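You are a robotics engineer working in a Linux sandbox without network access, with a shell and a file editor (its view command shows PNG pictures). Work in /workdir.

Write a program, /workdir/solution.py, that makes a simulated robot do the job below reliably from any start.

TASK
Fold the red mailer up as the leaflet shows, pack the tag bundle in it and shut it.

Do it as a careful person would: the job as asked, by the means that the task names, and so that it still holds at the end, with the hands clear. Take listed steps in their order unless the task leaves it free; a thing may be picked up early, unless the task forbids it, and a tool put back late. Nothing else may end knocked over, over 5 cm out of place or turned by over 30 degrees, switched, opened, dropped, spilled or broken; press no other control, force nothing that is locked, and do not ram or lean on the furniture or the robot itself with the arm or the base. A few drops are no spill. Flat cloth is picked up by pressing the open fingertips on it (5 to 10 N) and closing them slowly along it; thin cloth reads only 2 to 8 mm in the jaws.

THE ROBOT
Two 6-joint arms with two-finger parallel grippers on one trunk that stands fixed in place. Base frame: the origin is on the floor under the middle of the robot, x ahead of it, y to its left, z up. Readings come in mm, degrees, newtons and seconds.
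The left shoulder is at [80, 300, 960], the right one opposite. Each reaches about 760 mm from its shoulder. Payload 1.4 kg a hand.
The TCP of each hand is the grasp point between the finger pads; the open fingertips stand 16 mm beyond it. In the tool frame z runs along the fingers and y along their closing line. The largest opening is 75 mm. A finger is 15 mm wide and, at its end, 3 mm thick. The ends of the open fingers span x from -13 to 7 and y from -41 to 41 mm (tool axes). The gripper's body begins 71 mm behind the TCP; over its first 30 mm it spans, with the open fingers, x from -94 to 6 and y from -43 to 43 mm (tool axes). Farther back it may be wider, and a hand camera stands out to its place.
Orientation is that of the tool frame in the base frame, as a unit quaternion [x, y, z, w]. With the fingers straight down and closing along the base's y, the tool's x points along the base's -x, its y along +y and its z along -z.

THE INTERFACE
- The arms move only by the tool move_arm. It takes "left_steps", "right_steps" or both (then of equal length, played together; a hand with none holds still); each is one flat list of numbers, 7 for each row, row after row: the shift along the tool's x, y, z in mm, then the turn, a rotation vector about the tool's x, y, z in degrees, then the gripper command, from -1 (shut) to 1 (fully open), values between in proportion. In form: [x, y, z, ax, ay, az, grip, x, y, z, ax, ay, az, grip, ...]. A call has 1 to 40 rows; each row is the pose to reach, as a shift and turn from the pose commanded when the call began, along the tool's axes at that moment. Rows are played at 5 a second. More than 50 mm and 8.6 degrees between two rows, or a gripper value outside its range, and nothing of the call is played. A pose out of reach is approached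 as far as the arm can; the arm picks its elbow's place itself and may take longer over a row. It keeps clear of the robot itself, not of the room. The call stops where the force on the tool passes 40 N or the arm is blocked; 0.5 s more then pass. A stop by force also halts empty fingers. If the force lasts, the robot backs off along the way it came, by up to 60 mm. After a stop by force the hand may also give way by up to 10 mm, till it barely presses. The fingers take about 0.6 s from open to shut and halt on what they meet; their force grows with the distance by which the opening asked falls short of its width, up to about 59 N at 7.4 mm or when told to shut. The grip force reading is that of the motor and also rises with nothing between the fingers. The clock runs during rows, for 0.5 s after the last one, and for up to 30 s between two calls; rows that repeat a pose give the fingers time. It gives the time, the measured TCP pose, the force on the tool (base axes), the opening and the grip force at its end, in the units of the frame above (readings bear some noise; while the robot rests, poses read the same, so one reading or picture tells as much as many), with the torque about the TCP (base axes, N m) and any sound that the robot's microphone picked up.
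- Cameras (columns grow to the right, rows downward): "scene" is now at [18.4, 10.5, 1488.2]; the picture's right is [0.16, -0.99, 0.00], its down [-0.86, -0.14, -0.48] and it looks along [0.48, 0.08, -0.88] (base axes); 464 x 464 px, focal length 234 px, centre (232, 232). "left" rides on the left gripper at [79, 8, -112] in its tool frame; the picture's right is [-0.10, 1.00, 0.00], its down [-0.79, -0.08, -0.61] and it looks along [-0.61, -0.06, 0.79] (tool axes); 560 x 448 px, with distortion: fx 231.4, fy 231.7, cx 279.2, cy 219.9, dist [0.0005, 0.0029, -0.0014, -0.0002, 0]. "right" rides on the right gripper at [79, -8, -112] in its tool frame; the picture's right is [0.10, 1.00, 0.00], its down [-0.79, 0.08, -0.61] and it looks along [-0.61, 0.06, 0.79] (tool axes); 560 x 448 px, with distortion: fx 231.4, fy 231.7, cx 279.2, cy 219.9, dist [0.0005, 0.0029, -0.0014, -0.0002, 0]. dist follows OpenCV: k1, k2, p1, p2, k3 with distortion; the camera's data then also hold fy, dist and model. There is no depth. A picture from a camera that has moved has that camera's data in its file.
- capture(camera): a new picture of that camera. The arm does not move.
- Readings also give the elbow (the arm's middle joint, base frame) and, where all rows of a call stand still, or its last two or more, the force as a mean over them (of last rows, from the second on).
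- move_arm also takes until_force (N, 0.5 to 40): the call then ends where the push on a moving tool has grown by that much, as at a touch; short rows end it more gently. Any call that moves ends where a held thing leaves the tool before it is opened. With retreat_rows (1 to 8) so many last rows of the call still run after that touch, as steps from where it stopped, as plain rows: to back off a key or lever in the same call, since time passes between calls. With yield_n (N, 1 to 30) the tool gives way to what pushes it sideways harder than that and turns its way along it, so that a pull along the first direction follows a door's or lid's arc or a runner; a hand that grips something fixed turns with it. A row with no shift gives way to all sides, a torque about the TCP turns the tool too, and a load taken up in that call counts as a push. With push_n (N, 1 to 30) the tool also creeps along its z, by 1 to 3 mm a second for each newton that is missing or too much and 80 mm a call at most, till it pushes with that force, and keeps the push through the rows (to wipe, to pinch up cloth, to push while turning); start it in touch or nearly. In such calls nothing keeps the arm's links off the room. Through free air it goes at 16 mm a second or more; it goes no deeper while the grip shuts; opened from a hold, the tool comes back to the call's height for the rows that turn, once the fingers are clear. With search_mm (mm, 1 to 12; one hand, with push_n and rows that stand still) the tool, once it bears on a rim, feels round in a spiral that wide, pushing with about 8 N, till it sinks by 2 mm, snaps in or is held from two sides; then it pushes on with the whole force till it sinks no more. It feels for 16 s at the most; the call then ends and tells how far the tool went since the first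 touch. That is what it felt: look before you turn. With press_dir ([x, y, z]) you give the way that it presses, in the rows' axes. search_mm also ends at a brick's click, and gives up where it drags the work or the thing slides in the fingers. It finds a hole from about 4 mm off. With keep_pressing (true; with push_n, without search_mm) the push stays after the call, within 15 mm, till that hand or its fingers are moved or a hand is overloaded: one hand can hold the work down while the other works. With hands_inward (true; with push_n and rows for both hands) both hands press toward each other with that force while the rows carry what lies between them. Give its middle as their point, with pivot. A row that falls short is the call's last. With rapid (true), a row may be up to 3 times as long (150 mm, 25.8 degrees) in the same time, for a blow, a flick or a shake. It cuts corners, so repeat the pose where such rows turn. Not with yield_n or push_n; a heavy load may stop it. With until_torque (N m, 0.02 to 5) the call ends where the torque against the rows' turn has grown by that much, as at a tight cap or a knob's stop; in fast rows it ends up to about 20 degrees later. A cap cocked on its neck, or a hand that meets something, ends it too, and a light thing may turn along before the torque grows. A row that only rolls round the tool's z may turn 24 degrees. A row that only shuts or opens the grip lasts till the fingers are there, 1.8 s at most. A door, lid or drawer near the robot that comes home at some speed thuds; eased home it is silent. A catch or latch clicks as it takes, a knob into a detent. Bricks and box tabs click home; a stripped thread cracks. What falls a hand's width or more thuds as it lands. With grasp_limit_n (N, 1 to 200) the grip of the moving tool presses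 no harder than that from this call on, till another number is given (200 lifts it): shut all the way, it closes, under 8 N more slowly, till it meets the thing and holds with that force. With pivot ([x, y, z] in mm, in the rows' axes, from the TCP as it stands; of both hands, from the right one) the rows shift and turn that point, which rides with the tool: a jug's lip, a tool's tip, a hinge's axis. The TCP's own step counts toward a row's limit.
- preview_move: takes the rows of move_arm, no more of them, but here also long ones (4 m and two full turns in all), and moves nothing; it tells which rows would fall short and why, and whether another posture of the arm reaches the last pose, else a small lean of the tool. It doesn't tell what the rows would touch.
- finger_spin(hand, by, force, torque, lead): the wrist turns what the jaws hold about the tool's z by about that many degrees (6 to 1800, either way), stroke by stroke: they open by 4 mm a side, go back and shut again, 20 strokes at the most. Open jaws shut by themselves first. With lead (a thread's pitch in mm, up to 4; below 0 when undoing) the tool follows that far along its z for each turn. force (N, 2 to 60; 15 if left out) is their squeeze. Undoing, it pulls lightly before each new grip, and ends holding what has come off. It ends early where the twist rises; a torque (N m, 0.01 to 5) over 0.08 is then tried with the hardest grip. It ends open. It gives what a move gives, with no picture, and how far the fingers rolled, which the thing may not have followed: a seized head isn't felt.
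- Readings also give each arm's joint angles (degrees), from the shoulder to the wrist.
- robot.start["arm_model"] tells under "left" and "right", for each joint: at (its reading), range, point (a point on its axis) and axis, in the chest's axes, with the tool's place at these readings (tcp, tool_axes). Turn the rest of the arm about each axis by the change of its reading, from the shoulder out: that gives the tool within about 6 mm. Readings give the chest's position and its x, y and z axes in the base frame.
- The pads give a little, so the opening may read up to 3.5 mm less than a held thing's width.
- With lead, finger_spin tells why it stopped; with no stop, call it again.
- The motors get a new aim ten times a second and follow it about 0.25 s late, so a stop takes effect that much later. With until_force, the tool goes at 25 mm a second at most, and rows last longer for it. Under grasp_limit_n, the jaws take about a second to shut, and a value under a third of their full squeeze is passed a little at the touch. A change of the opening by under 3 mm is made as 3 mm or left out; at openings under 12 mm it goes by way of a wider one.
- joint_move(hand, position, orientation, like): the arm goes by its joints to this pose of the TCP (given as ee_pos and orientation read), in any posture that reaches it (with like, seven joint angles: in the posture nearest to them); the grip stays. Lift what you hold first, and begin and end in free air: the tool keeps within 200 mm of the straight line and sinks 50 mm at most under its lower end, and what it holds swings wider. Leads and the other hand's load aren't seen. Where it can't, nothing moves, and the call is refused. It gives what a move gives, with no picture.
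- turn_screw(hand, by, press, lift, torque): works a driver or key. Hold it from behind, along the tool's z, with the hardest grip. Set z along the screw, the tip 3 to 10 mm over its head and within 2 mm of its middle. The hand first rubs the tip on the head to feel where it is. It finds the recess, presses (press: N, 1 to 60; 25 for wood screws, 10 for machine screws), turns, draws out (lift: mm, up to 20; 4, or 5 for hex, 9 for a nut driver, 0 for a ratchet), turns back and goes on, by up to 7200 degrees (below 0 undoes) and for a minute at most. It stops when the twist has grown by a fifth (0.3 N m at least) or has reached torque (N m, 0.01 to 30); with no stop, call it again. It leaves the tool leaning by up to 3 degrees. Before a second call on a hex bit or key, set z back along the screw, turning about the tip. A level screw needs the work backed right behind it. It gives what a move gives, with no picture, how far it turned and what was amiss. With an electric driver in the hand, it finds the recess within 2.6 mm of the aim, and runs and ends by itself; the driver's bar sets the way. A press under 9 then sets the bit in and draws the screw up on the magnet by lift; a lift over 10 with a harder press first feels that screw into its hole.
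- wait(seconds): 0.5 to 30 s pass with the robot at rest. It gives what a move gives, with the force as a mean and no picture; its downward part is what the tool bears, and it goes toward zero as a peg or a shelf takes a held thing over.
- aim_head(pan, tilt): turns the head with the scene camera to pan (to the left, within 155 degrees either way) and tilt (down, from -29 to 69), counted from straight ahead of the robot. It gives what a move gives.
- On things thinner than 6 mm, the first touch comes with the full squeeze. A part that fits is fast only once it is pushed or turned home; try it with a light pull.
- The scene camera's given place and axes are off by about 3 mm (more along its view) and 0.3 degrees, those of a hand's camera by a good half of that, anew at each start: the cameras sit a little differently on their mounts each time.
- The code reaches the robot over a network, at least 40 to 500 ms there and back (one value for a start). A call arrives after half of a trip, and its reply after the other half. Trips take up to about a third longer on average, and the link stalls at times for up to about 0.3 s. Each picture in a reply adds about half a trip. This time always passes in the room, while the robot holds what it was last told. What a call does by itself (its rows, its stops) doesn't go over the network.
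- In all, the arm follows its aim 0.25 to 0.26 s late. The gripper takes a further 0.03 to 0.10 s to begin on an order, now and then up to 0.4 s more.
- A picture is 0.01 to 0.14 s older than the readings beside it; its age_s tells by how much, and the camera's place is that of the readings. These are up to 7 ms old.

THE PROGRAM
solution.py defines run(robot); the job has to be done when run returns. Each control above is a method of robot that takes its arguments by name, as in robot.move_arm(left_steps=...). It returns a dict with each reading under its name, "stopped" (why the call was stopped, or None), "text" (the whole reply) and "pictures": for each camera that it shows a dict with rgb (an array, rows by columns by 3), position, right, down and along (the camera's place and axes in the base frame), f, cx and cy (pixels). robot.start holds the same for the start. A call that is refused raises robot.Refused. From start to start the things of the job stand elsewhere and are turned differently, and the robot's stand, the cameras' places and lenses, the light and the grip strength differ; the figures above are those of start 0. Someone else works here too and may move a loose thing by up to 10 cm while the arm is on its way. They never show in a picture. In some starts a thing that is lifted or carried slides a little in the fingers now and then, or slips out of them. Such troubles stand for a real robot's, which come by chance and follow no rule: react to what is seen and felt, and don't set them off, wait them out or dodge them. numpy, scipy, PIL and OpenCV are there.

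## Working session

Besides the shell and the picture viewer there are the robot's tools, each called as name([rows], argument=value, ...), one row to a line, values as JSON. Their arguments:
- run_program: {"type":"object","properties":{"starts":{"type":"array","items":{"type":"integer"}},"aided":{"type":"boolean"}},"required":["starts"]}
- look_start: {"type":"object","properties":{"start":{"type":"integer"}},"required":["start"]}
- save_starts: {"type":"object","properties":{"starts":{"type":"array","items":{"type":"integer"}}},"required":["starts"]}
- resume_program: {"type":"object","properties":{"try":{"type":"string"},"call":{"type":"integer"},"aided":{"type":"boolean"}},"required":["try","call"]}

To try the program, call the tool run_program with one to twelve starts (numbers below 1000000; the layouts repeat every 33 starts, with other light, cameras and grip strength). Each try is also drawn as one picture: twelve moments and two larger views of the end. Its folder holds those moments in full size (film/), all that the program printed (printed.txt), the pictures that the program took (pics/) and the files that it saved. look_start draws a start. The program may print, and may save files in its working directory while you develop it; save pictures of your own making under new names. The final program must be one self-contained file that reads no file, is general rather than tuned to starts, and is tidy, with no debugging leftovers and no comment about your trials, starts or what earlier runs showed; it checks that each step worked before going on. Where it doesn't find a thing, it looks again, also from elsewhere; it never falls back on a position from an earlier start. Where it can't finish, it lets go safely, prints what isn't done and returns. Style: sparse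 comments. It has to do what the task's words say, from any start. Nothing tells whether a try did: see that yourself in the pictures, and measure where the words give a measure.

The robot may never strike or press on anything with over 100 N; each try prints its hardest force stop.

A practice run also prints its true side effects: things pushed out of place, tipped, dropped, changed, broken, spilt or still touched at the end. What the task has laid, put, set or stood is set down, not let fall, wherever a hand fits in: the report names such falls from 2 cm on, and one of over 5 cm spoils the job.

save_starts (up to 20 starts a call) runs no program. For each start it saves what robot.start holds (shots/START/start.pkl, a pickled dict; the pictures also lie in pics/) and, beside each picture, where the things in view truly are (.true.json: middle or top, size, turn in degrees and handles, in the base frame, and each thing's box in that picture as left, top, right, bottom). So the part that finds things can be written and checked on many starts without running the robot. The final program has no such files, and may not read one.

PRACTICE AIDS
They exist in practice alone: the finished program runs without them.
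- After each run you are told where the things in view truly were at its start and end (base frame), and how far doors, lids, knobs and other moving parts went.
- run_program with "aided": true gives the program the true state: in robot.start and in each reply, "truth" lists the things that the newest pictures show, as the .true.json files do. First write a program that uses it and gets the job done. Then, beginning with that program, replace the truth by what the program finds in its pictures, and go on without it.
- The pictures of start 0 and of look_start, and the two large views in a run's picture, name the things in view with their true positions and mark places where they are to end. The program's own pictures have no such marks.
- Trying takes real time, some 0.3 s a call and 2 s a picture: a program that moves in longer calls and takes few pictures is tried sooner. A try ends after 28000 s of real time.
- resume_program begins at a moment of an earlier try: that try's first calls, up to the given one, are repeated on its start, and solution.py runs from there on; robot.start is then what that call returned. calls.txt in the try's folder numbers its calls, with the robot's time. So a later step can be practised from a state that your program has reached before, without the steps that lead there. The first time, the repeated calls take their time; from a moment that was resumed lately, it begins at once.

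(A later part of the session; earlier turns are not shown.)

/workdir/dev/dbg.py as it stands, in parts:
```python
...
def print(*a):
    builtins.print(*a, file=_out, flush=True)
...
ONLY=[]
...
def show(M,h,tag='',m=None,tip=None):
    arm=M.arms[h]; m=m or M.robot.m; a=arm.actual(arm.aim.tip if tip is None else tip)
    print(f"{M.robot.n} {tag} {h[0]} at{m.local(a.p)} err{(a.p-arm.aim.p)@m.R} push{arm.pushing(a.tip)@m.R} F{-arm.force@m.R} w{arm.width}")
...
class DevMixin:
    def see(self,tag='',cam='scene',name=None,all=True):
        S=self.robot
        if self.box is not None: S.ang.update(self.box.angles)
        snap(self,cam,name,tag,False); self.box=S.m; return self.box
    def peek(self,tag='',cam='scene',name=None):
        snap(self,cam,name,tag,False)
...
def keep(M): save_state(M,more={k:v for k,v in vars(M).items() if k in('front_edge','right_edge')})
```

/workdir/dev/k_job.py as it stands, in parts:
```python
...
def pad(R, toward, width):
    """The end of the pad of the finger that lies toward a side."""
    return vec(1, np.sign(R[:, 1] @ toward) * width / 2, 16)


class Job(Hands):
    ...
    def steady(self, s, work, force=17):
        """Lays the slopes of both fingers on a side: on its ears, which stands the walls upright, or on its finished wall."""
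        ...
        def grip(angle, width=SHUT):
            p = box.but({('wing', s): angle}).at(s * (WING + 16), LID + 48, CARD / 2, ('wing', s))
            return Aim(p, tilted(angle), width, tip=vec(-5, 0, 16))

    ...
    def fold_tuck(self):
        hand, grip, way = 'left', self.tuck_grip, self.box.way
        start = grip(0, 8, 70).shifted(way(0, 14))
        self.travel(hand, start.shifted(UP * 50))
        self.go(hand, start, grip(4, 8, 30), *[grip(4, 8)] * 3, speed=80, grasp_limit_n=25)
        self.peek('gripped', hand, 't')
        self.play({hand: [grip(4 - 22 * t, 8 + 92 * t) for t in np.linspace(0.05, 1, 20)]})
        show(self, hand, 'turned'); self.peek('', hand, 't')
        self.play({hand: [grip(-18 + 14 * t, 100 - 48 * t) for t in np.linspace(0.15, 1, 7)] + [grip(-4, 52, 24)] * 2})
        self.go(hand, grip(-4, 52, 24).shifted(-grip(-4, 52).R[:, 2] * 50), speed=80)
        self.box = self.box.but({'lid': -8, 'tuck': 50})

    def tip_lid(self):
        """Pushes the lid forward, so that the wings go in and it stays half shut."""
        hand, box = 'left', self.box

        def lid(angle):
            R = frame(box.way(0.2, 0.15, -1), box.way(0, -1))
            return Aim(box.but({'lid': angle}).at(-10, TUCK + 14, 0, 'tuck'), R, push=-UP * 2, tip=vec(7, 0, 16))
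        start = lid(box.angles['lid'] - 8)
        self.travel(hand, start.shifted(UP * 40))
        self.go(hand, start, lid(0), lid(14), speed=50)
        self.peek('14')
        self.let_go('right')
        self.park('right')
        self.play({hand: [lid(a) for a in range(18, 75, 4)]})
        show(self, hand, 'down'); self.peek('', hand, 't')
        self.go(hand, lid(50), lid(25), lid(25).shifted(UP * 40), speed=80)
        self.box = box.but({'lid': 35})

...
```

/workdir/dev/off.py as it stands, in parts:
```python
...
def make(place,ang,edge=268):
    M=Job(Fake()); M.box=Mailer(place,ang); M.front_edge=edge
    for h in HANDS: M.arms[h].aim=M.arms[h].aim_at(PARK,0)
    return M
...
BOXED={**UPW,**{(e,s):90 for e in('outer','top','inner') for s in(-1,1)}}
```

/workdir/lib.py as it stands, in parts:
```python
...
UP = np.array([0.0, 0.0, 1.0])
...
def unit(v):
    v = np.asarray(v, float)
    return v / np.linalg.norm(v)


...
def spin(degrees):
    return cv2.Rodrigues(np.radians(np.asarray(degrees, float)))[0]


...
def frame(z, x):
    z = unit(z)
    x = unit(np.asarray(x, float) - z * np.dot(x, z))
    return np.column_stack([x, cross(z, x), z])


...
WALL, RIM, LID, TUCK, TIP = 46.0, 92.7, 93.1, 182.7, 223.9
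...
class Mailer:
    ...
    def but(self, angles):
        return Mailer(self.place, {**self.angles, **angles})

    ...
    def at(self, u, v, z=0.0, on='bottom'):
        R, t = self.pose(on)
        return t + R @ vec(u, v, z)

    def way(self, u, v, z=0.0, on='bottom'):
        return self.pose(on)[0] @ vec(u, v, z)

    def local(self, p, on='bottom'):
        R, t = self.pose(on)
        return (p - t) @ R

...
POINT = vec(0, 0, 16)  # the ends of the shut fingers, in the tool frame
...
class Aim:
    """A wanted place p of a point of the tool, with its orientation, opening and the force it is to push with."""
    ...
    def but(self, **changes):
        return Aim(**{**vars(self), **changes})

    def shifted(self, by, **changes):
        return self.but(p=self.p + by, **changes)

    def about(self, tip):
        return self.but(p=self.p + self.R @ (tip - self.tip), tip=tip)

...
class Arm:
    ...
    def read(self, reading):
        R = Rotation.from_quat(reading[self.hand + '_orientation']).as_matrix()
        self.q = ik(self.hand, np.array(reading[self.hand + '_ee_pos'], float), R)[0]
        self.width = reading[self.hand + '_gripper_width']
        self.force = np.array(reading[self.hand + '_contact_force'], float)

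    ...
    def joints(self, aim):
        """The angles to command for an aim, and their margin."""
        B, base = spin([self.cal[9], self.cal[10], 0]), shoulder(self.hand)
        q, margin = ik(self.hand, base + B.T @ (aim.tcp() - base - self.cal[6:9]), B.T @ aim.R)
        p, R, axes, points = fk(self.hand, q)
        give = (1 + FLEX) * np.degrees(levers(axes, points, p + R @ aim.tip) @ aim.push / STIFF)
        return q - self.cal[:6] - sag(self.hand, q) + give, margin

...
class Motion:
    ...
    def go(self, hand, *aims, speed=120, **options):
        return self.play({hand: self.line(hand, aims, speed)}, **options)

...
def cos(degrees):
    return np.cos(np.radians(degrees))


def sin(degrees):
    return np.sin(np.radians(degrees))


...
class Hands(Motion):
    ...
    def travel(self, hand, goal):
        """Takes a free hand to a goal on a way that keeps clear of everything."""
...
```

```bash
cd /workdir && cat dev/f_hands.py dev/dbg.py dev/x1.py mk.sh dev/off.py
```

```text
# ---------------------------------------------------------------- hands at the table

PARK = vec(-45, 0, 100, 70, 90, 0)
SPOTS = [vec(u, v, CARD) for u, v in ((-104, 0), (104, 0), (0, 138), (0, 0), (0, -66), (-155, 0), (155, 0), (0, 203))]


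def cos(degrees):
    return np.cos(np.radians(degrees))


def sin(degrees):
    return np.sin(np.radians(degrees))


def panel_grid(outline, step=11):
    low, high = outline.min(0), outline.max(0)
    inner = [(u, v, CARD / 2) for u in np.arange(low[0] + 2, high[0], step) for v in np.arange(low[1] + 2, high[1], step)
             if cv2.pointPolygonTest(outline[:, :2].astype(np.float32), (u, v), False) > 0]
    rim = [a + (b - a) * t for a, b in zip(outline, np.roll(outline, -1, axis=0))
           for t in np.linspace(0, 1, int(np.linalg.norm(b - a) / step) + 1, endpoint=False)]
    return np.array(inner + rim)


GRIDS = {name: panel_grid(outline) for name, outline in OUTLINES.items()}


def card_points(box, skip=()):
    return np.vstack([grid @ box.pose(name)[0].T + box.pose(name)[1] for name, grid in GRIDS.items() if name not in skip])


def pointing(azimuth, tilt):
    return vec(cos(azimuth) * sin(tilt), sin(azimuth) * sin(tilt), -cos(tilt))


def lowest_tip(R):
    """The point of the shut fingers that meets the table first."""
    return vec(1 - np.clip(30 * R[2, 0], -6, 6), -np.clip(15 * R[2, 1], -2.7, 2.7), 16)


def facing(hand, p, z, x, most=106):
    """An orientation with z as given and x as near to the wanted way as the wrist can roll."""
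    R = frame(z, x)
    for _ in range(4):
        roll = ik(hand, p - R @ POINT, R)[0][5]
        R = R @ spin([0, 0, SIGN[hand] * (roll - np.clip(roll, -most, most))])
    return R


class Hands(Motion):
    def __init__(self, robot):
        super().__init__(robot)
        self.box = self.bundle = self.front_edge = None

    def shape(self, hand, aim):
        q, margin = self.arms[hand].joints(aim)
        return aim, hand_points(aim), arm_balls(hand, q), margin

    def room(self, hand, aims, other=None, card=None, floor=None, alone=True):
        """The least room, in mm, that a hand has at these aims; a joint's margin counts 1 mm a degree."""
        beside, its_points, its_balls, _ = self.shape(OTHER[hand], other or self.arms[OTHER[hand]].aim)
        gaps = []
        for aim, points, balls, margin in (self.shape(hand, aim) for aim in aims):
            gaps.append([margin, arms_gap(balls, its_balls), hand_gap(aim, its_points).min(), hand_gap(beside, points).min(),
                         body_gap(points), body_gap(balls[:7], BALLS[:7, 4]),
                         points[-len(PALM_SKIN):, 2].min() - TABLE if floor is None else points[:, 2].min() - TABLE - floor,
                         99 if card is None else hand_gap(aim, card).min(),
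                         np.maximum(self.front_edge + 365 - points[:, 0], points[:, 2] - TABLE - 320).min()])
        self.gaps = np.min(gaps, axis=0)
        return self.gaps.min() if alone else self.gaps[1:4].min()

    def things(self):
        points = card_points(self.box)
        return points if self.bundle is None else np.vstack([points, self.bundle.points()])

    def travel(self, hand, goal):
        """Takes a free hand to a goal on a way that keeps clear of everything."""
        arm, things = self.arms[hand], self.things()
        start = arm.aim.but(push=0 * UP)
        middle = (arm.joints(start)[0] + arm.joints(goal)[0]) / 2
        park = arm.aim_at(PARK, goal.width)
        ways = [[]] + [[arm.aim_at(middle - (0, up, 0, 0, 0, 0), goal.width)] for up in (8, 16, 26)]
        for up in (50, 110):
            a, b = start.shifted(UP * up), goal.shifted(UP * up)
            ways += [[a], [b], [a, b]]
        a, b = (x.shifted(-50 * x.R[:, 2] + 20 * UP) for x in (start, goal))
        ways += [[a], [b], [a, b], [park], [a, park, b]]
        needed = min(self.room(hand, [start, goal], card=things, floor=0) - 3, 15)
        best = -np.inf, None
        for way in ways:
            stops = [start] + way + [goal]
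            rows = sum((self.swing(hand, b, a) for a, b in zip(stops, stops[1:])), [])
            best = max(best, (self.room(hand, rows, card=things, floor=0), rows), key=lambda x: x[0])
            if best[0] >= needed:
                break
        if best[0] < min(needed, 2):
            raise Trouble(f'no free way for the {hand} hand')
        return self.play({hand: best[1]})

    def park(self, hand):
        self.travel(hand, self.arms[hand].aim_at(PARK, SHUT))

    def hold(self, hand, work, boxes, spots, force=20):
        """Pins the bottom down, clear of the other hand's work and of the card in all these states."""
        card = np.vstack([card_points(box, ['bottom']) for box in boxes])
        card = card[card[:, 2] > TABLE + 4]
        work = work[::max(len(work) // 7, 1)] + work[-1:]
        out = np.degrees(np.arctan2(*(self.box.origin - shoulder(hand))[1::-1]))

        def options():
            for tilt in (30, 20, 42):
                for azimuth in (0, 25, 50, -25, 75):
                    for roll in (0, 45, -45, 90, -90):
                        R = frame(pointing(out - SIGN[hand] * azimuth, tilt), -pointing(out, 90)) @ spin([0, 0, roll])
                        yield from (Aim(self.box.at(u, v, CARD), R, tip=lowest_tip(R)) for u, v in spots)

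        def room(aim):
            own = self.room(hand, [aim], work[-1], card if len(card) else None)
            return own if own < 4 else min(own, self.room(OTHER[hand], work, aim, alone=False))

        aim = choose(options(), room)
        if self.room(hand, [aim], alone=False) < min(room(aim), 15):
            self.park(OTHER[hand])
        self.press(hand, aim, force)

    def press(self, hand, aim, force):
        self.travel(hand, aim.shifted(-aim.R[:, 2] * 60))
        self.go(hand, aim.shifted(-aim.R[:, 2] * 4), speed=100)
        self.go(hand, aim.shifted(UP * 2), aim.but(push=-UP * 4), aim.but(push=-UP * force), speed=50)

    def let_go(self, hand, back=70):
        aim = self.arms[hand].aim.but(push=0 * UP)
        self.go(hand, aim, aim.shifted(UP * 4), aim.shifted(-aim.R[:, 2] * back), speed=90)

    def leaning(self, hand, p, tilt):
        """The shut fingers on a point, the hand leaning toward its shoulder."""
        out = np.degrees(np.arctan2(*(p - shoulder(hand))[1::-1]))
        R = frame(pointing(out - 15 * SIGN[hand] * (tilt > 0), tilt), -pointing(out, 90))
        return Aim(p, R, tip=lowest_tip(R))

    def shove_plan(self, path):
        """Fingertips of both hands on the flat blank along a path of its places, or None."""
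        best = 0, None
        for spots in ((a, b) for a in SPOTS for b in SPOTS if np.linalg.norm(a - b) > 145):
            points = [[Mailer(place).at(*spot) for spot in spots] for place in (path[0], path[len(path) // 2], path[-1])]
            if min(a[1] - b[1] for a, b in points) < 20:
                continue
            far = [max(np.linalg.norm((p[k] - shoulder(hand))[:2]) for p in points) for k, hand in enumerate(HANDS)]
            tilts = [np.clip((d - 440) / 3.6, 12, 44) for d in far]
            if max(far) > 640:
                continue
            aims = [[self.leaning(hand, p[k], tilts[k]) for k, hand in enumerate(HANDS)] for p in points]
            best = max(best, (min(self.room('left', [a], b) if self.arms['right'].joints(b)[1] > 4 else -1 for a, b in aims),
                              (spots, tilts)), key=lambda x: x[0])
            if best[0] > 12:
                break
        if best[1]:
            return {hand: [self.leaning(hand, Mailer(place).at(*spot), tilt) for place in path]
                    for hand, spot, tilt in zip(HANDS, *best[1])}

    def shove(self, rows, force=16):
        for hand in HANDS:
            self.travel(hand, rows[hand][0].shifted(UP * 30))
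        self.together({h: [r[0].shifted(UP * 3), r[0].but(push=-UP * 4), r[0].but(push=-UP * force)] for h, r in rows.items()}, 50)
        drags = {}
        for hand, aims in rows.items():
            ways = np.gradient([a.p for a in aims], axis=0)
            ways /= np.linalg.norm(ways, axis=1, keepdims=True) + 0.5
            drags[hand] = [a.but(push=force * (0.55 * way - UP)) for a, way in zip(aims, ways)]
            drags[hand] = [aims[0].toward(drags[hand][0], 0.5).but(push=(drags[hand][0].push - force * UP) / 2)] + drags[hand]
            drags[hand] += [drags[hand][-1], aims[-1].but(push=(drags[hand][-1].push - force * UP) / 2), aims[-1].but(push=-force * UP)]
        self.play(drags)
        self.together({h: [r[-1], r[-1].shifted(UP * 30)] for h, r in rows.items()}, 60)

    def together(self, aims, speed):
        return self.play({hand: self.line(hand, way, speed) for hand, way in aims.items()})


def choose(options, room, enough=10, least=0):
    """The first option with enough room, else the one with the most."""
    best = -np.inf, None
    for option in options:
        best = max(best, (room(option), option), key=lambda x: x[0])
        if best[0] >= enough:
            break
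    if best[0] < least:
        raise Trouble('no room for the hands')
    return best[1]


import builtins, pickle, time
np.set_printoptions(precision=1, suppress=True, linewidth=200)
_out = open('out.txt', 'w')
def print(*a):
    builtins.print(*a, file=_out, flush=True)
TN = {'front wall':'front','back wall':'back','lid':'lid','tuck flap':'tuck'}
for _s,_n in ((-1,'left'),(1,'right')):
    for _a,_b in (('outer wall','outer'),('wall top','top'),('inner wall','inner'),('front ear','front ear'),('back ear','back ear'),('lid wing','wing')): TN[f'{_n} {_a}']=(_b,_s)
PIV={'front':(0,-46),'back':(0,46),'lid':(0,93.1),'tuck':(0,182.7)}
for _s in(-1,1): PIV.update({('outer',_s):(_s*80.8,0),('top',_s):(_s*127.8,0),('inner',_s):(_s*132.55,0),('front ear',_s):(_s*78.4,-70),('back ear',_s):(_s*78.4,70),('wing',_s):(_s*72.4,137.1)})
def short(n): return n if isinstance(n,str) else 'LR'[n[1]>0]+''.join(w[0] for w in n[0].split())
ONLY=[]
def fmt(ang): return ' '.join(f'{short(k)}={ang[k]:.0f}' for k in CREASES if k in ang and abs(ang[k])>0.9 and (not ONLY or short(k) in ONLY))
class Spy:
    """wraps the robot: counts calls, keeps the truth"""
    def __init__(self, robot):
        self.robot=robot; self.start=robot.start; self.Refused=robot.Refused; self.n=0; self.ang={}; self.m=None; self.t=0; self.bundle=None; self.pics=[]; self.tilt=0; self.z=741
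        self.note(robot.start)
    def note(self,r):
        self.t=r.get('time',self.t); tr=r.get('truth') or []; self.truth=tr; self.seen={}; piv={}
        for t in tr:
            nm=t['name'].replace('red mailer ','')
            if nm in TN: self.seen[TN[nm]]=t['now']; piv[TN[nm]]=t['pivot']
            if nm=='tag bundle': self.bundle=t
        for t in tr:
            for sd,nm in ((-1,'left'),(1,'right')):
                if t['name']==f'red mailer {nm} inner wall' and ('top',sd) not in self.seen and abs(self.seen.get(('outer',sd),self.ang.get(('outer',sd),0)))<5:
                    self.seen['top',sd]=float(np.degrees(np.arcsin(np.clip((t['centre'][2]-741)/27.5,-1,1)))-t['now']*0.83)
        self.ang.update(self.seen)
        for t in tr:
            if t['name']=='red mailer':
                x0=np.array([*t['centre'][:2],t['yaw']]); self.tilt=t['tilt']; self.z=t['centre'][2]
                def f(x):
                    m=Mailer(x,self.ang); return np.concatenate([(x-x0)]+[(m.at(*PIV[k],0.8,on=k)-p)[:2] for k,p in piv.items() if PANELS[k][0]=='bottom' or PANELS[k][0] in piv])
                self.m=Mailer(least_squares(f,x0,loss='soft_l1').x,self.ang)
        if self.m is not None: self.m=self.m.but(self.ang)
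    def __getattr__(self,name):
        def call(**kw):
            r=getattr(self.robot,name)(**kw); self.n+=1
            if name!='preview_move': self.note(r)
            extra=[l for l in r['text'].split('\n') if not l.startswith(('left_','right_','time','chest','head','left joints','right joints','taken','every row'))]
            if extra and name!='capture': print('   !',self.n,extra)
            if name=='capture':
                self.last=r['pictures'][kw['camera']]
            return r
        return call
def show(M,h,tag='',m=None,tip=None):
    arm=M.arms[h]; m=m or M.robot.m; a=arm.actual(arm.aim.tip if tip is None else tip)
    print(f"{M.robot.n} {tag} {h[0]} at{m.local(a.p)} err{(a.p-arm.aim.p)@m.R} push{arm.pushing(a.tip)@m.R} F{-arm.force@m.R} w{arm.width}")
def snap(M,cam,name=None,tag='',all=False):
    v=M.look(cam); S=M.robot
    if name: pickle.dump((v.picture,dict(position=v.position,axes=v.axes,place=S.m.place,ang=dict(S.ang),seen=S.seen,cam=cam,arms={h:vars(M.arms[h].actual()) for h in HANDS})),open(f'{S.n:03d}{name}.pkl','wb'))
    print('    ',tag,S.m.place,f'tilt {S.tilt} z {S.z}' if S.tilt else '',fmt(S.ang if all else S.seen))
    return v
def save_state(M,**more):
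    pickle.dump(dict(arms={h:(a.cal,a.sent,vars(a.aim)) for h,a in M.arms.items()},ang=M.box.angles,place=M.box.place,bundle=M.bundle.place,**more),open(f'state{M.robot.n}.pk','wb')); print('STATE',M.robot.n)
HP = np.array([[0,0,16],[7,45,-71],[7,-45,-71],[-94,45,-71],[-94,-45,-71],[105,25,-100],[105,-25,-100],[105,25,-140],[105,-25,-140],[-44,0,-200]], float)

def hop(M,h,aim,high=800):
    arm=M.arms[h]; q0,q1=arm.joints(arm.aim)[0],arm.joints(aim)[0]; lift=np.zeros(6)
    low=lambda q:(lambda p,R:(p+HP@R.T)[:,2].min())(*fk(h,q)[:2]); high=min(high,low(q0)-3,low(q1)-3)
    while min(low(a+(b-a)*t) for a,b in((q0,(q0+q1)/2+lift),((q0+q1)/2+lift,q1)) for t in np.linspace(0,1,9))<high and lift[1]>-30: lift[1]-=3
    if lift[1]<0:
        mid=arm.aim_at((q0+q1)/2+lift,aim.width); return M.play({h:M.swing(h,mid)+M.swing(h,aim,mid)})
    return M.play({h:M.swing(h,aim)})
def dev_calibrate(M,m,n=6):
    rng=np.random.default_rng(1)
    U=np.array([(178,0),(-178,0),(178,40),(-178,40),(178,-40),(-178,-40),(100,-88),(-100,-88),(0,-92),(119,70),(-119,70),(108,150),(-108,150),(50,223),(-50,223)],float)
    P=np.array([m.at(*u) for u in U])
    M.play({h:M.swing(h,M.arms[h].aim_at(PARK,0)) for h in HANDS})
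    for h in HANDS:
        arm=M.arms[h]; v=View(M.robot.start['pictures'][h]); p0=np.array(M.robot.start[h+'_ee_pos']); R0=Rotation.from_quat(M.robot.start[h+'_orientation']).as_matrix()
        cp=R0.T@(v.position-p0); C=R0.T@v.axes; Q=[]
        for it in range(60000):
            q=rng.uniform([-20,0,50,-30,35,-110],[80,90,160,85,145,110]); p,R,_,_=fk(h,q); H=p+HP@R.T
            if H[:,2].min()<795 or H[:,2].min()>880 or H[:,0].max()>560 or H[:,0].min()<150 or R[2,2]>-0.45: continue
            c=(P-p-R@cp)@R@C; uv=231*c[:,:2]/c[:,2:]+[279,220]
            vis=(c[:,2]>0)&(uv[:,0]>10)&(uv[:,0]<550)&(uv[:,1]>10)&(uv[:,1]<400)&~((abs(uv[:,0]-290)<130)&(uv[:,1]>260))&(c[:,2]<330)
            if vis.sum()>=11: Q.append(q)
            if len(Q)>=30: break
        Q=np.array(Q); pick=[Q[np.abs(Q[:,5]).argmin()]]
        while len(pick)<n: pick.append(Q[np.min([np.linalg.norm((Q-p)*[2,1,1,1,1,0.6],axis=1) for p in pick],0).argmax()])
        sights=[]
        for q in sorted(pick,key=lambda q:q[5]):
            hop(M,h,arm.aim_at(q,0)); v=M.look(h); c=camera_from_blank(v,m)
            if c is None: print('no fit'); continue
            sights.append((v.mount,*c)); arm.cal=calibrate(h,sights); arm.aim=arm.aim_at(arm.sent,0)
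            print('  sight',h,c[0]-v.position,rotvec(c[1]@v.axes.T))
        print(h,[round(float(x),2) for x in arm.cal]); hop(M,h,arm.aim_at(PARK,0))
def restore(M):
    import base64
    st=pickle.loads(base64.b64decode(STATE)); S=M.robot
    for h,(cal,sent,aim) in st['arms'].items():
        a=M.arms[h]; a.cal=cal; a.sent=sent; a.aim=Aim(**aim)
    S.ang=st['ang']; S.m=Mailer(st['place'],S.ang); return st
def cs(a): return np.cos(np.radians(a))
def sn(a): return np.sin(np.radians(a))
def gaps(M,L,R):
    ql,ml=M.arms['left'].joints(L); qr,mr=M.arms['right'].joints(R)
    return np.array([ml,mr,arms_gap(arm_balls('left',ql),arm_balls('right',qr)),min(hand_gap(L,hand_points(R)).min(),hand_gap(R,hand_points(L)).min()),*[min(body_gap(hand_points(a)),body_gap(arm_balls(h,q)[:7],BALLS[:7,4])) for h,a,q in (('left',L,ql),('right',R,qr))]])
class DevMixin:
    def see(self,tag='',cam='scene',name=None,all=True):
        S=self.robot
        if self.box is not None: S.ang.update(self.box.angles)
        snap(self,cam,name,tag,False); self.box=S.m; return self.box
    def peek(self,tag='',cam='scene',name=None):
        snap(self,cam,name,tag,False)
class Dev(DevMixin,Job if 'Job' in globals() else Hands): pass
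def run(robot):
    S=Spy(robot); M=Dev(S)
    try:
        if 'STATE' in globals():
            st=restore(M); M.box=S.m; vars(M).update(st.get('more',{})); M.bundle=Bundle(st.get('bundle',(531,-178,91)))
        main(M,S)
    except Exception:
        import traceback; print(traceback.format_exc()); print(getattr(M,'gaps',None))
def keep(M): save_state(M,more={k:v for k,v in vars(M).items() if k in('front_edge','right_edge')})
def main(M,S):
    ONLY[:]='lid tuck Lw Rw back front'.split()
    M.backstop(); M.see(); keep(M); M.shut_lid(); M.let_go('left'); M.park('left'); M.park('right'); M.see()
#!/bin/bash
# mk.sh X.py [state.pk]
cd /workdir; cat dev/[a-m]_*.py > lib.py; cat lib.py dev/dbg.py > solution.py
if [ -n "$2" ]; then echo "STATE='$(base64 -w0 $2)'" >> solution.py; fi
cat "$1" >> solution.py; python3 -m py_compile solution.py
import sys,pickle; sys.path.insert(0,'/workdir')
from lib import *
np.set_printoptions(precision=1, suppress=True, linewidth=200)
class Fake:
    def __init__(s): s.start=pickle.load(open('/workdir/shots/11/start.pkl','rb')); s.Refused=Exception
def make(place,ang,edge=268):
    M=Job(Fake()); M.box=Mailer(place,ang); M.front_edge=edge
    for h in HANDS: M.arms[h].aim=M.arms[h].aim_at(PARK,0)
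    return M
UPW={'front':89,'back':89,'lid':-16,**{(e,s):88 for e in('front ear','back ear') for s in(-1,1)}}
BOXED={**UPW,**{(e,s):90 for e in('outer','top','inner') for s in(-1,1)}}
```

```bash
cd /workdir && cat runs/063_start11/out.txt | cut -c1-170 | tail -30; tail -5 runs/063_start11/solution.py | cut -c1-400; ls runs/062_start11/*.pk; cat o; cat sheet.py
```

```text
      [415.  104.4 -87.1]  tuck=1 Lw=88
steady [-7.2 -2.6 -6.4] 10.17465983165323
      [414.9 104.4 -87.2]  front=90 back=91 lid=-9 tuck=1 Lw=88
     gripped [415.  104.6 -87.1]  front=90 back=91 lid=4 tuck=7 Lw=88
9 turned l at[-24.5  59.5 135.6] err[ 0.2 -0.7  0.7] push[-0.6  1.5  0.1] F[ 3.2  1.7 -5. ] w1.4
      [415.1 104.6 -87.2]  front=90 back=89 lid=-15 tuck=98 Lw=88 Rw=90
      [415.  104.5 -87.1]  front=90 back=90 lid=-7 tuck=49 Lw=88 Rw=90
     14 [415.1 104.6 -87.1]  front=90 back=91 lid=13 tuck=53 Lw=88 Rw=94
19 down l at[-11.8 -53.9  66.7] err[-1.2 -1.3  0.7] push[ 1.   0.8 -4.1] F[ 0.3  1.3 -3.3] w0.0
      [415.7 104.3 -86.7]  front=90 back=92 lid=76 tuck=49 Lw=88
      [415.9 104.  -86.5]  front=90 back=91 lid=39 tuck=49 Lw=88
STATE 22
Traceback (most recent call last):
  File "solution.py", line 1241, in run
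    main(M,S)
    ~~~~^^^^^
  File "solution.py", line 1250, in main
    M.backstop(); M.see(); keep(M); M.shut_lid(); M.let_go('left'); M.park('left'); M.park('right'); M.see()
    ~~~~~~~~~~^^
  File "solution.py", line 1102, in backstop
    aim = choose(options(), lambda a: min(self.room(hand, [a], work[0]), self.room('right', work, a)))
  File "solution.py", line 739, in choose
    raise Trouble('no room for the hands')
<run_path>.Trouble: no room for the hands

[-17.2 -56.7  -1.9  -2.1  85.4  91.5  92.8  99.  193.2]
def main(M,S):
    ONLY[:]='lid tuck Lw Rw back front'.split()
    M.see()
    g=M.tuck_grip; M.steady(1,[g(4,8),g(-7,50),g(-18,100)]); M.see('','left'); M.fold_tuck(); M.see(); M.tip_lid(); M.see('','left'); keep(M)
    M.backstop(); M.see(); keep(M); M.shut_lid(); M.let_go('left'); M.park('left'); M.park('right'); M.see()
runs/062_start11/state31.pk
runs/062_start11/state61.pk
#!/bin/bash
cd /workdir; d=$(ls -dt runs/* | head -1); echo $d; cat $d/out.txt
import sys,glob,pickle,cv2,numpy as np,os
# usage: sheet.py run names... [-c cols] [-s scale] [-r x0,y0,x1,y1]
a=sys.argv[1:]; opt={'-c':3,'-s':1.0,'-r':None,'-o':'v/a.png'}
for k in list(opt):
    if k in a:
        i=a.index(k); opt[k]=a[i+1]; del a[i:i+2]
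run=sorted(glob.glob(f'runs/{a[0]}*'))[-1] if a[0]!='last' else sorted(glob.glob('runs/*'))[-1]
ims=[]
for n in a[1:]:
    fs=sorted(glob.glob(f'{run}/{n}.pkl'),key=os.path.getmtime) or sorted(glob.glob(f'{run}/{n}.png')) or sorted(glob.glob(f'{run}/pics/{n}.png'))
    fs.sort()
    for f in fs:
        im=pickle.load(open(f,'rb'))[0]['rgb'][:,:,::-1].copy() if f.endswith('pkl') else cv2.imread(f)
        if im.shape[:2]==(448,560):
            im=cv2.rotate(im,cv2.ROTATE_180)
            if opt['-r']:
                x0,y0,x1,y1=map(int,opt['-r'].split(',')); im=im[y0:y1,x0:x1]
        elif im.shape[:2]==(464,464): im=cv2.resize(im[110:334,92:372],(560,448),interpolation=cv2.INTER_CUBIC)
        if ims: im=cv2.resize(im,ims[0].shape[1::-1],interpolation=cv2.INTER_CUBIC)
        else: im=cv2.resize(im,None,fx=float(opt['-s']),fy=float(opt['-s']),interpolation=cv2.INTER_CUBIC)
        im=cv2.convertScaleAbs(im,alpha=1.45)
        cv2.putText(im,os.path.basename(f)[:-4],(4,16),0,0.55,(0,255,255),2)
        ims.append(im)
c=min(int(opt['-c']),len(ims))
while len(ims)%c: ims.append(ims[0]*0)
cv2.imwrite(opt['-o'],np.vstack([np.hstack(ims[i:i+c]) for i in range(0,len(ims),c)]))
```

```bash
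cd /workdir && cat runs/065_start11/out.txt | cut -c1-170 | tail -30
```

```text
backstop [22.  61.2  0. ] [ 7.1 -1.2 -7. ] -0.6001346305704227 [ 42.6  19.6   3.8   2.8 269.8 228.7  13.   -0.6  91. ] 2.8228772177842725 [ 41.2  19.6   2.8   3.8  91.7  
2 backstop l at[21.6 61.   0.1] err[-0.3 -0.3  0.1] push[  0.4   1.  -15. ] F[  1.8   2.7 -14.8] w0.0
      [415.9 103.9 -86.5]  front=90 lid=39 tuck=49 Lw=88
STATE 3
6 (52, 53, 5, 75.0, 0.3) r at[  2.3 -55.2  92. ] err[ 2.3  1.7 -1.5] push[-0.   1.  -0.6] F[ 3.3 -3.3  0.1] w74.9
      [415.9 104.  -86.5]  front=90 back=91 lid=55 tuck=51 Lw=88 Rw=90
8 (66, 58, 5, 75.0, 1) r at[  0.8 -53.3  68.5] err[ 0.7 10.2  3.3] push[-2.8  1.6 -5.9] F[-0.7  0.7 -2.3] w74.9
      [416.  104.1 -86.5]  front=90 back=91 lid=69 tuck=61 Lw=88 Rw=90
10 (63, 72, 8, 75.0, 1) r at[  1.6 -49.3  65.2] err[1.4 8.5 0.3] push[-0.3  2.7 -2.5] F[ 2.3 -0.2 -0.1] w74.9
      [415.9 104.1 -86.5]  front=90 back=91 lid=74 tuck=61 Lw=88 Rw=90
12 (59, 88, 12, 75.0, 1) r at[  2.1 -49.3  65.1] err[ 2.2  0.6 -1.2] push[-0.1  5.  -2.6] F[ 2.4 -0.3  0.3] w74.9
      [416.  104.  -86.4]  front=90 back=91 lid=74 tuck=61 Lw=88 Rw=90
14 (55, 104, 17, 75.0, 1) r at[  3.4 -32.9  67.6] err[ 3.5  8.  -1.1] push[ 0.1  3.1 -0.8] F[ 1.7 -0.6 -0.2] w74.9
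      [416.  104.  -86.3]  front=90 back=91 lid=76 tuck=49 Lw=88 Rw=90
16 (55, 106, None, None, 0.7) r at[  3.6 -25.8  71. ] err[ 3.7 14.1  2.7] push[-0.1 -0.  -1. ] F[ 3.9 -4.   1.8] w38.5
      [416.  104.  -86.3]  front=90 back=91 lid=72 tuck=49 Lw=88 Rw=90
18 (54, 118) r at[  1.  -32.   67.1] err[ 1.   1.1 -1.1] push[ 1.9 -1.4  1.7] F[ 0.8 -4.5 -1.2] w33.5
      [415.9 104.  -86.3]  front=90 back=92 lid=76 tuck=49 Lw=88 Rw=90
20 (71, 118) r at[ -3.2 -32.3  52.8] err[-3.1  3.5  8.4] push[-4.9  6.9 -9.8] F[ 0.3 -0.9 -3.8] w33.1
      [416.  104.  -86.4]  front=90 back=92 lid=86 tuck=44 Lw=88 Rw=90
     open [410.5 105.1 -83.8]  front=90 back=92 lid=76 tuck=44 Lw=88 Rw=90
24 pressed r at[  4.  -15.5  49.7] err[0.2 2.1 4.7] push[ -3.1   2.5 -20.2] F[ -5.1   4.8 -20.3] w48.2
      [413.2 108.7 -82.9]  front=92 back=90 lid=89 tuck=28 Lw=88 Rw=90
      [414.1 109.  -82.3]  front=91 back=91 lid=56 tuck=44 Lw=88 Rw=90
      [415.3 108.5 -81.5]  lid=52 tuck=44 Lw=88
```

```bash
cd /workdir && python3 - <<'E'
import re
s=open('dev/k_job.py').read()
i=s.index('    def tip_lid(self):')
new='''    def tuck_squeeze(self, lid, tuck, tilt=0, behind=0, reach=31, force=0):
        """One finger on the tuck, the other behind or on the lid."""
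        box = self.box.but({'lid': lid, 'tuck': tuck})
        p, R = box.at(-22, TUCK + reach, 0, 'tuck'), box.R @ spin([tilt, 0, 0]) @ frame(-UP, (-1, 0, 0))
        width = box.local(p, 'lid')[2] / cos(lid - tilt) + behind
        tip = pad(R, box.way(0, -1), width + np.interp(tuck + lid - tilt, (70, 110), (5.6, 0)))
        return Aim(p, R, width, unit(box.at(-22, LID, 0, 'lid') - p) * force, tip)

    def crease_tuck(self):
        hand, squeeze = 'left', self.tuck_squeeze
        start = squeeze(-8, 50, 0, 25, 34)
        self.travel(hand, start.shifted(self.box.way(0, 8, 25)))
        self.go(hand, start.shifted(self.box.way(0, 4, 4)), *[squeeze(a, b, 0, c, 34, f) for a, b, c, f in ((8, 54, 25, 0.5), (15, 64, 25, 1), (14, 80, 25, 3), (10, 95, 20, 5), (6, 112, 12, 6))], speed=45)
        show(self, hand, '112'); self.peek('', hand, 'c')
        self.go(hand, *[squeeze(a, b, 0, c, 33, f) for a, b, c, f in ((3, 128, 0, 4), (0, 145, 0, 2), (0, 165, 0, 0), (0, 165, 0, 0))], speed=45, grasp_limit_n=40)
        show(self, hand, '165'); self.peek('', hand, 'c')
        loose = squeeze(0, 165).about(POINT).but(width=50).shifted(self.box.way(0, -10))
        self.go(hand, loose, loose.shifted(self.box.way(0, -8, 50)), speed=60)
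        self.box = self.box.but({'lid': -4, 'tuck': 88})

'''
s=s[:i]+new+s[i:]
s=s.replace('''        self.go(hand, grip(-4, 52, 24).shifted(-grip(-4, 52).R[:, 2] * 50), speed=80)
''','''        self.go(hand, grip(-4, 52, 24).shifted(-grip(-4, 52).R[:, 2] * 40), speed=80)
''')
open('dev/k_job.py','w').write(s)
E
cat > dev/x1.py <<'E'
def main(M,S):
    ONLY[:]='lid tuck Lw Rw back front'.split()
    M.see()
    g=M.tuck_grip; q=M.tuck_squeeze; M.steady(1,[g(4,8),g(-7,50),g(-18,100),q(15,64,0,25),q(0,165)]); M.see('','left'); M.fold_tuck(); M.see(); keep(M)
    M.crease_tuck(); M.see(); keep(M)
E
./mk.sh dev/x1.py runs/062_start11/state61.pk
```

```text
(no output)
```

resume_program(try="062_start11", call=281, aided=true)

```text
start 11: the program ran to its end; ended at 563 s after 13 calls; force stops 0; side effects: tag mailer right roll is still touched; picture: runs/066_start11/film.png
truly, at the start (base frame, mm): red mailer middle [410.0, -9.0, 741.0], turned -77.0 degrees; tag bundle middle [531.0, -178.0, 751.0], turned 91.0 degrees; red mailer inside top [414.0, -8.0, 742.0], turned -77.0 degrees; red mailer left front ear middle [323.0, 72.0, 741.0], turned to -0.0 degrees (shut 90.0, open 0.0); red mailer left wall top middle [382.0, 118.0, 741.0], turned to -0.0 degrees (shut 90.0, open 0.0); red mailer left outer wall middle [388.0, 93.0, 741.0], turned to -0.0 degrees (shut 90.0, open 0.0); red mailer left inner wall middle [376.0, 143.0, 741.0], turned to 0.0 degrees (shut 90.0, open 0.0); red mailer front wall middle [343.0, -24.0, 741.0], turned to 0.0 degrees (shut 90.0, open 0.0); red mailer left back ear middle [455.0, 101.0, 741.0], turned to 0.0 degrees (shut 90.0, open 0.0); red mailer back wall middle [478.0, 6.0, 741.0], turned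 to -0.0 degrees (shut 90.0, open 0.0); red mailer left lid wing middle [527.0, 109.0, 741.0], turned to 0.0 degrees (shut 90.0, open 0.0); red mailer right front ear middle [365.0, -119.0, 741.0], turned to -0.0 degrees (shut 90.0, open 0.0); red mailer lid middle [545.0, 21.0, 741.0], turned to -0.0 degrees (shut 90.0, open 0.0); red mailer right outer wall middle [433.0, -111.0, 741.0], turned to -0.0 degrees (shut 90.0, open 0.0); red mailer right back ear middle [498.0, -90.0, 741.0], turned to 0.0 degrees (shut 90.0, open 0.0); red mailer right wall top middle [439.0, -136.0, 741.0], turned to -0.0 degrees (shut 90.0, open 0.0)
truly, at the end (base frame, mm): red mailer middle [415.0, 105.0, 741.0], turned -87.0 degrees; tag bundle middle [414.0, 102.0, 753.0], turned -87.0 degrees; red mailer inside top [419.0, 105.0, 742.0], turned -87.0 degrees; red mailer right wall top middle [419.0, 27.0, 788.0], turned to 94.0 degrees (shut 90.0, open 0.0); red mailer right inner wall middle [419.0, 29.0, 765.0], turned to 85.1 degrees (shut 90.0, open 0.0); red mailer right outer wall middle [419.0, 24.0, 765.0], turned to 90.5 degrees (shut 90.0, open 0.0); red mailer right front ear middle [392.0, 25.0, 763.0], turned to 89.8 degrees (shut 90.0, open 0.0); red mailer tuck flap middle [458.0, 107.0, 892.0], turned to 49.0 degrees (shut 90.0, open 0.0); red mailer right back ear middle [446.0, 28.0, 763.0], turned to 89.8 degrees (shut 90.0, open 0.0); red mailer right lid wing middle [454.0, 34.0, 836.0], turned to 90.1 degrees (shut 90.0, open 0.0); red mailer front wall middle [369.0, 102.0, 764.0], turned to 89.5 degrees (shut 90.0, open 0.0); red mailer back wall middle [461.0, 107.0, 765.0], turned to 89.8 degrees (shut 90.0, open 0.0); red mailer lid middle [467.0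, 107.0, 833.0], turned to -6.8 degrees (shut 90.0, open 0.0); red mailer left lid wing middle [447.0, 179.0, 836.0], turned to 87.8 degrees (shut 90.0, open 0.0); red mailer left wall top middle [411.0, 183.0, 788.0], turned to 92.9 degrees (shut 90.0, open 0.0); red mailer left inner wall middle [412.0, 180.0, 765.0], turned to 86.2 degrees (shut 90.0, open 0.0)
truly, parts that move: red mailer left front ear turns from 90 (shut) to 0 (open) degrees: -0 at the start, -0 to -0 on the way, -0 at the end; red mailer left wall top turns from 90 (shut) to 0 (open) degrees: -0 at the start, -0 to 92.9 on the way, 92.9 at the end; red mailer left outer wall turns from 90 (shut) to 0 (open) degrees: -0 at the start, -0 to 89.4 on the way, 89.4 at the end; red mailer left inner wall turns from 90 (shut) to 0 (open) degrees: 0 at the start, 0 to 86.2 on the way, 86.2 at the end; red mailer front wall turns from 90 (shut) to 0 (open) degrees: 0 at the start, 0 to 89.5 on the way, 89.5 at the end; red mailer left back ear turns from 90 (shut) to 0 (open) degrees: 0 at the start, 0 to 0 on the way, 0 at the end; red mailer back wall turns from 90 (shut) to 0 (open) degrees: -0 at the start, -0 to 90.7 on the way, 89.8 at the end; red mailer left lid wing turns from 90 (shut) to 0 (open) degrees: 0 at the start, 0 to 87.8 on the way, 87.8 at the end
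```

```bash
cd /workdir && ./o | cut -c1-170
```

```text
runs/066_start11
      [415.  104.4 -87.1]  tuck=1 Lw=88
steady [-7.5 -1.3 -6.4] 7.7318733718892645
      [414.9 104.4 -87.2]  front=90 back=91 lid=-9 tuck=1 Lw=88
     gripped [415.1 104.6 -87. ]  front=90 back=91 lid=4 tuck=7 Lw=88
9 turned l at[-25.3  59.6 135.8] err[-0.6 -0.5  0.8] push[-0.   0.9  0.7] F[ 0.   0.6 -4. ] w1.4
      [415.1 104.5 -87.1]  front=90 back=89 lid=-15 tuck=98 Lw=88 Rw=90
      [415.  104.6 -87.1]  front=90 back=90 lid=-7 tuck=49 Lw=88 Rw=90
STATE 13
Traceback (most recent call last):
  File "solution.py", line 1263, in run
    main(M,S)
    ~~~~^^^^^
  File "solution.py", line 1272, in main
    M.crease_tuck(); M.see(); keep(M)
    ~~~~~~~~~~~~~^^
  File "solution.py", line 1074, in crease_tuck
    self.travel(hand, start.shifted(self.box.way(0, 8, 25)))
    ~~~~~~~~~~~^^^^^^^^^^^^^^^^^^^^^^^^^^^^^^^^^^^^^^^^^^^^^
  File "solution.py", line 650, in travel
    return self.play({hand: best[1]})
           ~~~~~~~~~^^^^^^^^^^^^^^^^^
  File "solution.py", line 427, in play
    raise Trouble(f"the {hand} arm doesn't reach")
<run_path>.Trouble: the left arm doesn't reach

[ -0.6  92.7   7.    4.4 195.6 202.1 162.3   1.4  92.9]
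```

```bash
cd /workdir && cat > /tmp/t.py <<'E'
exec(open('/workdir/dev/off.py').read())
for place in ((415,104,-87),(410,70,-90),(470,70,-90)):
  M=make(place,{**BOXED,('wing',1):88,('wing',-1):88})
  for lean in (0,10,20):
    for tilt in (0,8):
      out=[]
      for lid,t,up in ((-8,50,25),(15,64,0),(0,165,0),(0,165,50),(70,115,0)):
        a=M.tuck_squeeze(lid,t,tilt); R=M.box.R@spin([tilt+(25 if lid>50 else 0),0,0])@frame((sin(lean),0,-cos(lean)),(-1,0,0))
        q,m=M.arms['left'].joints(a.but(R=R).shifted(UP*up)); out.append(m)
      print(place,lean,tilt,np.array(out),q)
E
python3 /tmp/t.py
```

```text
(415, 104, -87) 0 0 [ 0.8 19.1 21.3 10.7 59.6] [ 38.2  26.1 115.2  19.1 105.7 -51.3]
(415, 104, -87) 0 8 [15.1 29.6 33.5 23.3 50. ] [ 42.2  23.  124.8   7.3 112.3 -49.5]
(415, 104, -87) 10 0 [ 9.9 26.4 29.  18.5 51.6] [ 34.3  20.7 123.2   9.7  96.1 -56.2]
(415, 104, -87) 10 8 [23.  37.  41.1 30.8 41.6] [ 38.3  17.6 133.1  -3.3 102.5 -55. ]
(415, 104, -87) 20 0 [17.3 33.  35.7 25.4 45. ] [ 29.6  17.  129.8   1.4  85.3 -60.4]
(415, 104, -87) 20 8 [29.8 43.7 47.9 37.5 34.8] [ 33.4  14.1 140.  -12.6  91.2 -59.8]
(410, 70, -90) 0 0 [-4.8 16.8 18.5  7.4 63.9] [ 42.5  28.7 110.9  21.1 106.1 -50.1]
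(410, 70, -90) 0 8 [12.2 27.7 31.2 20.9 54.2] [ 46.4  25.6 120.5   9.4 112.7 -48.4]
(410, 70, -90) 10 0 [ 7.1 24.9 27.1 16.5 55.4] [ 38.8  23.2 119.4  11.2  96.7 -54.8]
(410, 70, -90) 10 8 [21.2 35.8 39.6 29.3 45.4] [ 42.8  20.1 129.3  -1.7 103.2 -53.8]
(410, 70, -90) 20 0 [15.8 32.2 34.6 24.3 48.4] [ 34.4  19.3 126.4   2.3  86.2 -58.9]
(410, 70, -90) 20 8 [28.8 43.1 47.  36.7 38.2] [ 38.2  16.5 136.5 -11.5  92.3 -58.4]
(470, 70, -90) 0 0 [-20.3   3.2  -4.5 -10.1  62.5] [ 36.9  36.9  97.4  24.9 104.3 -55.5]
(470, 70, -90) 0 8 [-6.2 19.5 13.   4.5 63.4] [ 40.   32.7 109.   11.4 110.1 -54.6]
(470, 70, -90) 10 0 [-12.1  14.2   7.1  -6.5  58.3] [ 33.4  31.7 105.8  15.6  94.4 -59.7]
(470, 70, -90) 10 8 [ 2.8 28.4 23.  14.  57.3] [ 36.5  27.8 117.4   1.4  99.9 -59.3]
(470, 70, -90) 20 0 [-6.1 22.7 15.8  7.  54.8] [ 29.3  28.3 112.5   7.6  83.6 -63.3]
(470, 70, -90) 20 8 [11.4 36.  32.2 22.9 50.7] [ 32.2  24.6 124.1  -7.2  88.6 -63.2]
```

```bash
cd /workdir && python3 - <<'E'
s=open('dev/k_job.py').read()
i=s.index('    def tuck_squeeze(self'); j=s.index('    def tip_lid(self):')
new='''    def tuck_squeeze(self, lid, tuck, tilt=8, behind=0, reach=31, force=0):
        """One finger on the tuck, the other behind or on the lid."""
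        box = self.box.but({'lid': lid, 'tuck': tuck})
        p, R = box.at(-12, TUCK + reach, 0, 'tuck'), box.R @ spin([tilt, 0, 0]) @ frame((sin(16), 0, -cos(16)), (-1, 0, 0))
        width = box.local(p, 'lid')[2] / cos(lid - tilt) + behind
        tip = pad(R, box.way(0, -1), width + np.interp(tuck + lid - tilt, (70, 110), (5.6, 0))) + (6, 0, 0)
        return Aim(p, R, width, unit(box.at(-12, LID, 0, 'lid') - p) * force, tip)

    def crease_tuck(self):
        hand, squeeze = 'left', self.tuck_squeeze
        start = squeeze(-8, 50, 8, 25, 34)
        self.travel(hand, start.shifted(self.box.way(0, 8, 20)))
        self.go(hand, start.shifted(self.box.way(0, 4, 4)), *[squeeze(a, b, 8, c, 34, f) for a, b, c, f in ((8, 54, 25, 0.5), (15, 64, 25, 1), (14, 80, 25, 3), (11, 95, 20, 5), (8, 112, 12, 6))], speed=45)
        show(self, hand, '112'); self.peek('', hand, 'c')
        self.go(hand, *[squeeze(8, b, 8, 0, 33, f) for b, f in ((128, 4), (145, 2), (165, 0), (165, 0))], speed=45, grasp_limit_n=40)
        show(self, hand, '165'); self.peek('', hand, 'c')
        loose = squeeze(8, 165).about(POINT).but(width=50).shifted(self.box.way(0, -10))
        self.go(hand, loose, loose.shifted(self.box.way(0, -8, 45)), speed=60)
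        self.box = self.box.but({'lid': 0, 'tuck': 88})

'''
s=s[:i]+new+s[j:]
open('dev/k_job.py','w').write(s)
E
cat > dev/x1.py <<'E'
def main(M,S):
    ONLY[:]='lid tuck Lw Rw back front'.split()
    M.see()
    M.crease_tuck(); M.see(); keep(M)
E
./mk.sh dev/x1.py runs/066_start11/state13.pk
```

```text
(no output)
```

resume_program(try="066_start11", call=294, aided=true)

```text
start 11: the program ran to its end; ended at 573 s after 8 calls; force stops 0; side effects: tag mailer right roll is still touched; picture: runs/067_start11/film.png
truly, at the start (base frame, mm): red mailer middle [410.0, -9.0, 741.0], turned -77.0 degrees; tag bundle middle [531.0, -178.0, 751.0], turned 91.0 degrees; red mailer inside top [414.0, -8.0, 742.0], turned -77.0 degrees; red mailer left front ear middle [323.0, 72.0, 741.0], turned to -0.0 degrees (shut 90.0, open 0.0); red mailer left wall top middle [382.0, 118.0, 741.0], turned to -0.0 degrees (shut 90.0, open 0.0); red mailer left outer wall middle [388.0, 93.0, 741.0], turned to -0.0 degrees (shut 90.0, open 0.0); red mailer left inner wall middle [376.0, 143.0, 741.0], turned to 0.0 degrees (shut 90.0, open 0.0); red mailer front wall middle [343.0, -24.0, 741.0], turned to 0.0 degrees (shut 90.0, open 0.0); red mailer left back ear middle [455.0, 101.0, 741.0], turned to 0.0 degrees (shut 90.0, open 0.0); red mailer back wall middle [478.0, 6.0, 741.0], turned to -0.0 degrees (shut 90.0, open 0.0); red mailer left lid wing middle [527.0, 109.0, 741.0], turned to 0.0 degrees (shut 90.0, open 0.0); red mailer right front ear middle [365.0, -119.0, 741.0], turned to -0.0 degrees (shut 90.0, open 0.0); red mailer lid middle [545.0, 21.0, 741.0], turned to -0.0 degrees (shut 90.0, open 0.0); red mailer right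 outer wall middle [433.0, -111.0, 741.0], turned to -0.0 degrees (shut 90.0, open 0.0); red mailer right back ear middle [498.0, -90.0, 741.0], turned to 0.0 degrees (shut 90.0, open 0.0); red mailer right wall top middle [439.0, -136.0, 741.0], turned to -0.0 degrees (shut 90.0, open 0.0)
truly, at the end (base frame, mm): red mailer middle [415.0, 105.0, 741.0], turned -87.0 degrees; tag bundle middle [414.0, 102.0, 753.0], turned -87.0 degrees; red mailer inside top [419.0, 105.0, 742.0], turned -87.0 degrees; red mailer right wall top middle [419.0, 27.0, 788.0], turned to 94.0 degrees (shut 90.0, open 0.0); red mailer tuck flap middle [440.0, 106.0, 879.0], turned to 85.2 degrees (shut 90.0, open 0.0); red mailer right inner wall middle [419.0, 29.0, 765.0], turned to 85.1 degrees (shut 90.0, open 0.0); red mailer right outer wall middle [419.0, 24.0, 765.0], turned to 90.5 degrees (shut 90.0, open 0.0); red mailer right front ear middle [392.0, 25.0, 763.0], turned to 90.0 degrees (shut 90.0, open 0.0); red mailer right lid wing middle [447.0, 34.0, 834.0], turned to 90.1 degrees (shut 90.0, open 0.0); red mailer lid middle [461.0, 107.0, 833.0], turned to 0.2 degrees (shut 90.0, open 0.0); red mailer front wall middle [369.0, 102.0, 764.0], turned to 89.5 degrees (shut 90.0, open 0.0); red mailer left lid wing middle [440.0, 179.0, 834.0], turned to 87.8 degrees (shut 90.0, open 0.0); red mailer back wall middle [461.0, 107.0, 765.0], turned to 90.2 degrees (shut 90.0, open 0.0); red mailer left wall top middle [411.0, 183.0, 788.0], turned to 92.9 degrees (shut 90.0, open 0.0); red mailer left inner wall middle [412.0, 180.0, 765.0], turned to 86.2 degrees (shut 90.0, open 0.0); red mailer left front ear middle [385.0, 182.0, 763.0], turned to 89.4 degrees (shut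 90.0, open 0.0)
truly, parts that move: red mailer left front ear turns from 90 (shut) to 0 (open) degrees: -0 at the start, -0 to 89.4 on the way, 89.4 at the end; red mailer left wall top turns from 90 (shut) to 0 (open) degrees: -0 at the start, -0 to 92.9 on the way, 92.9 at the end; red mailer left outer wall turns from 90 (shut) to 0 (open) degrees: -0 at the start, -0 to 89.4 on the way, 89.4 at the end; red mailer left inner wall turns from 90 (shut) to 0 (open) degrees: 0 at the start, 0 to 86.2 on the way, 86.2 at the end; red mailer front wall turns from 90 (shut) to 0 (open) degrees: 0 at the start, 0 to 89.5 on the way, 89.5 at the end; red mailer left back ear turns from 90 (shut) to 0 (open) degrees: 0 at the start, 0 to 0 on the way, 0 at the end; red mailer back wall turns from 90 (shut) to 0 (open) degrees: -0 at the start, -0 to 90.7 on the way, 90.2 at the end; red mailer left lid wing turns from 90 (shut) to 0 (open) degrees: 0 at the start, 0 to 87.8 on the way, 87.8 at the end
```

```bash
cd /workdir && ./o | cut -c1-170; python3 sheet.py last '0*c' -c 3 -s 0.9
```

```text
runs/067_start11
      [415.  104.6 -87. ]  front=90
3 112 l at[-14.1   8.7 122.4] err[-2.1  4.6  1.9] push[ 1.3  2.6 -7.2] F[-0.5  1.4 -3.8] w44.6
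      [415.1 104.6 -87.2]  front=90 back=90 lid=7 tuck=114 Lw=88 Rw=90
5 165 l at[-12.6  28.7 107.2] err[-0.6 -0.3  3.2] push[ 1.   1.3 -6.1] F[ 1.7  4.3 -2.5] w10.1
      [415.1 104.6 -87.2]  front=90 back=90 lid=8 tuck=164 Lw=88 Rw=90
      [415.1 104.6 -87.2]  front=90 back=90 tuck=85 Lw=88 Rw=90
STATE 8
```

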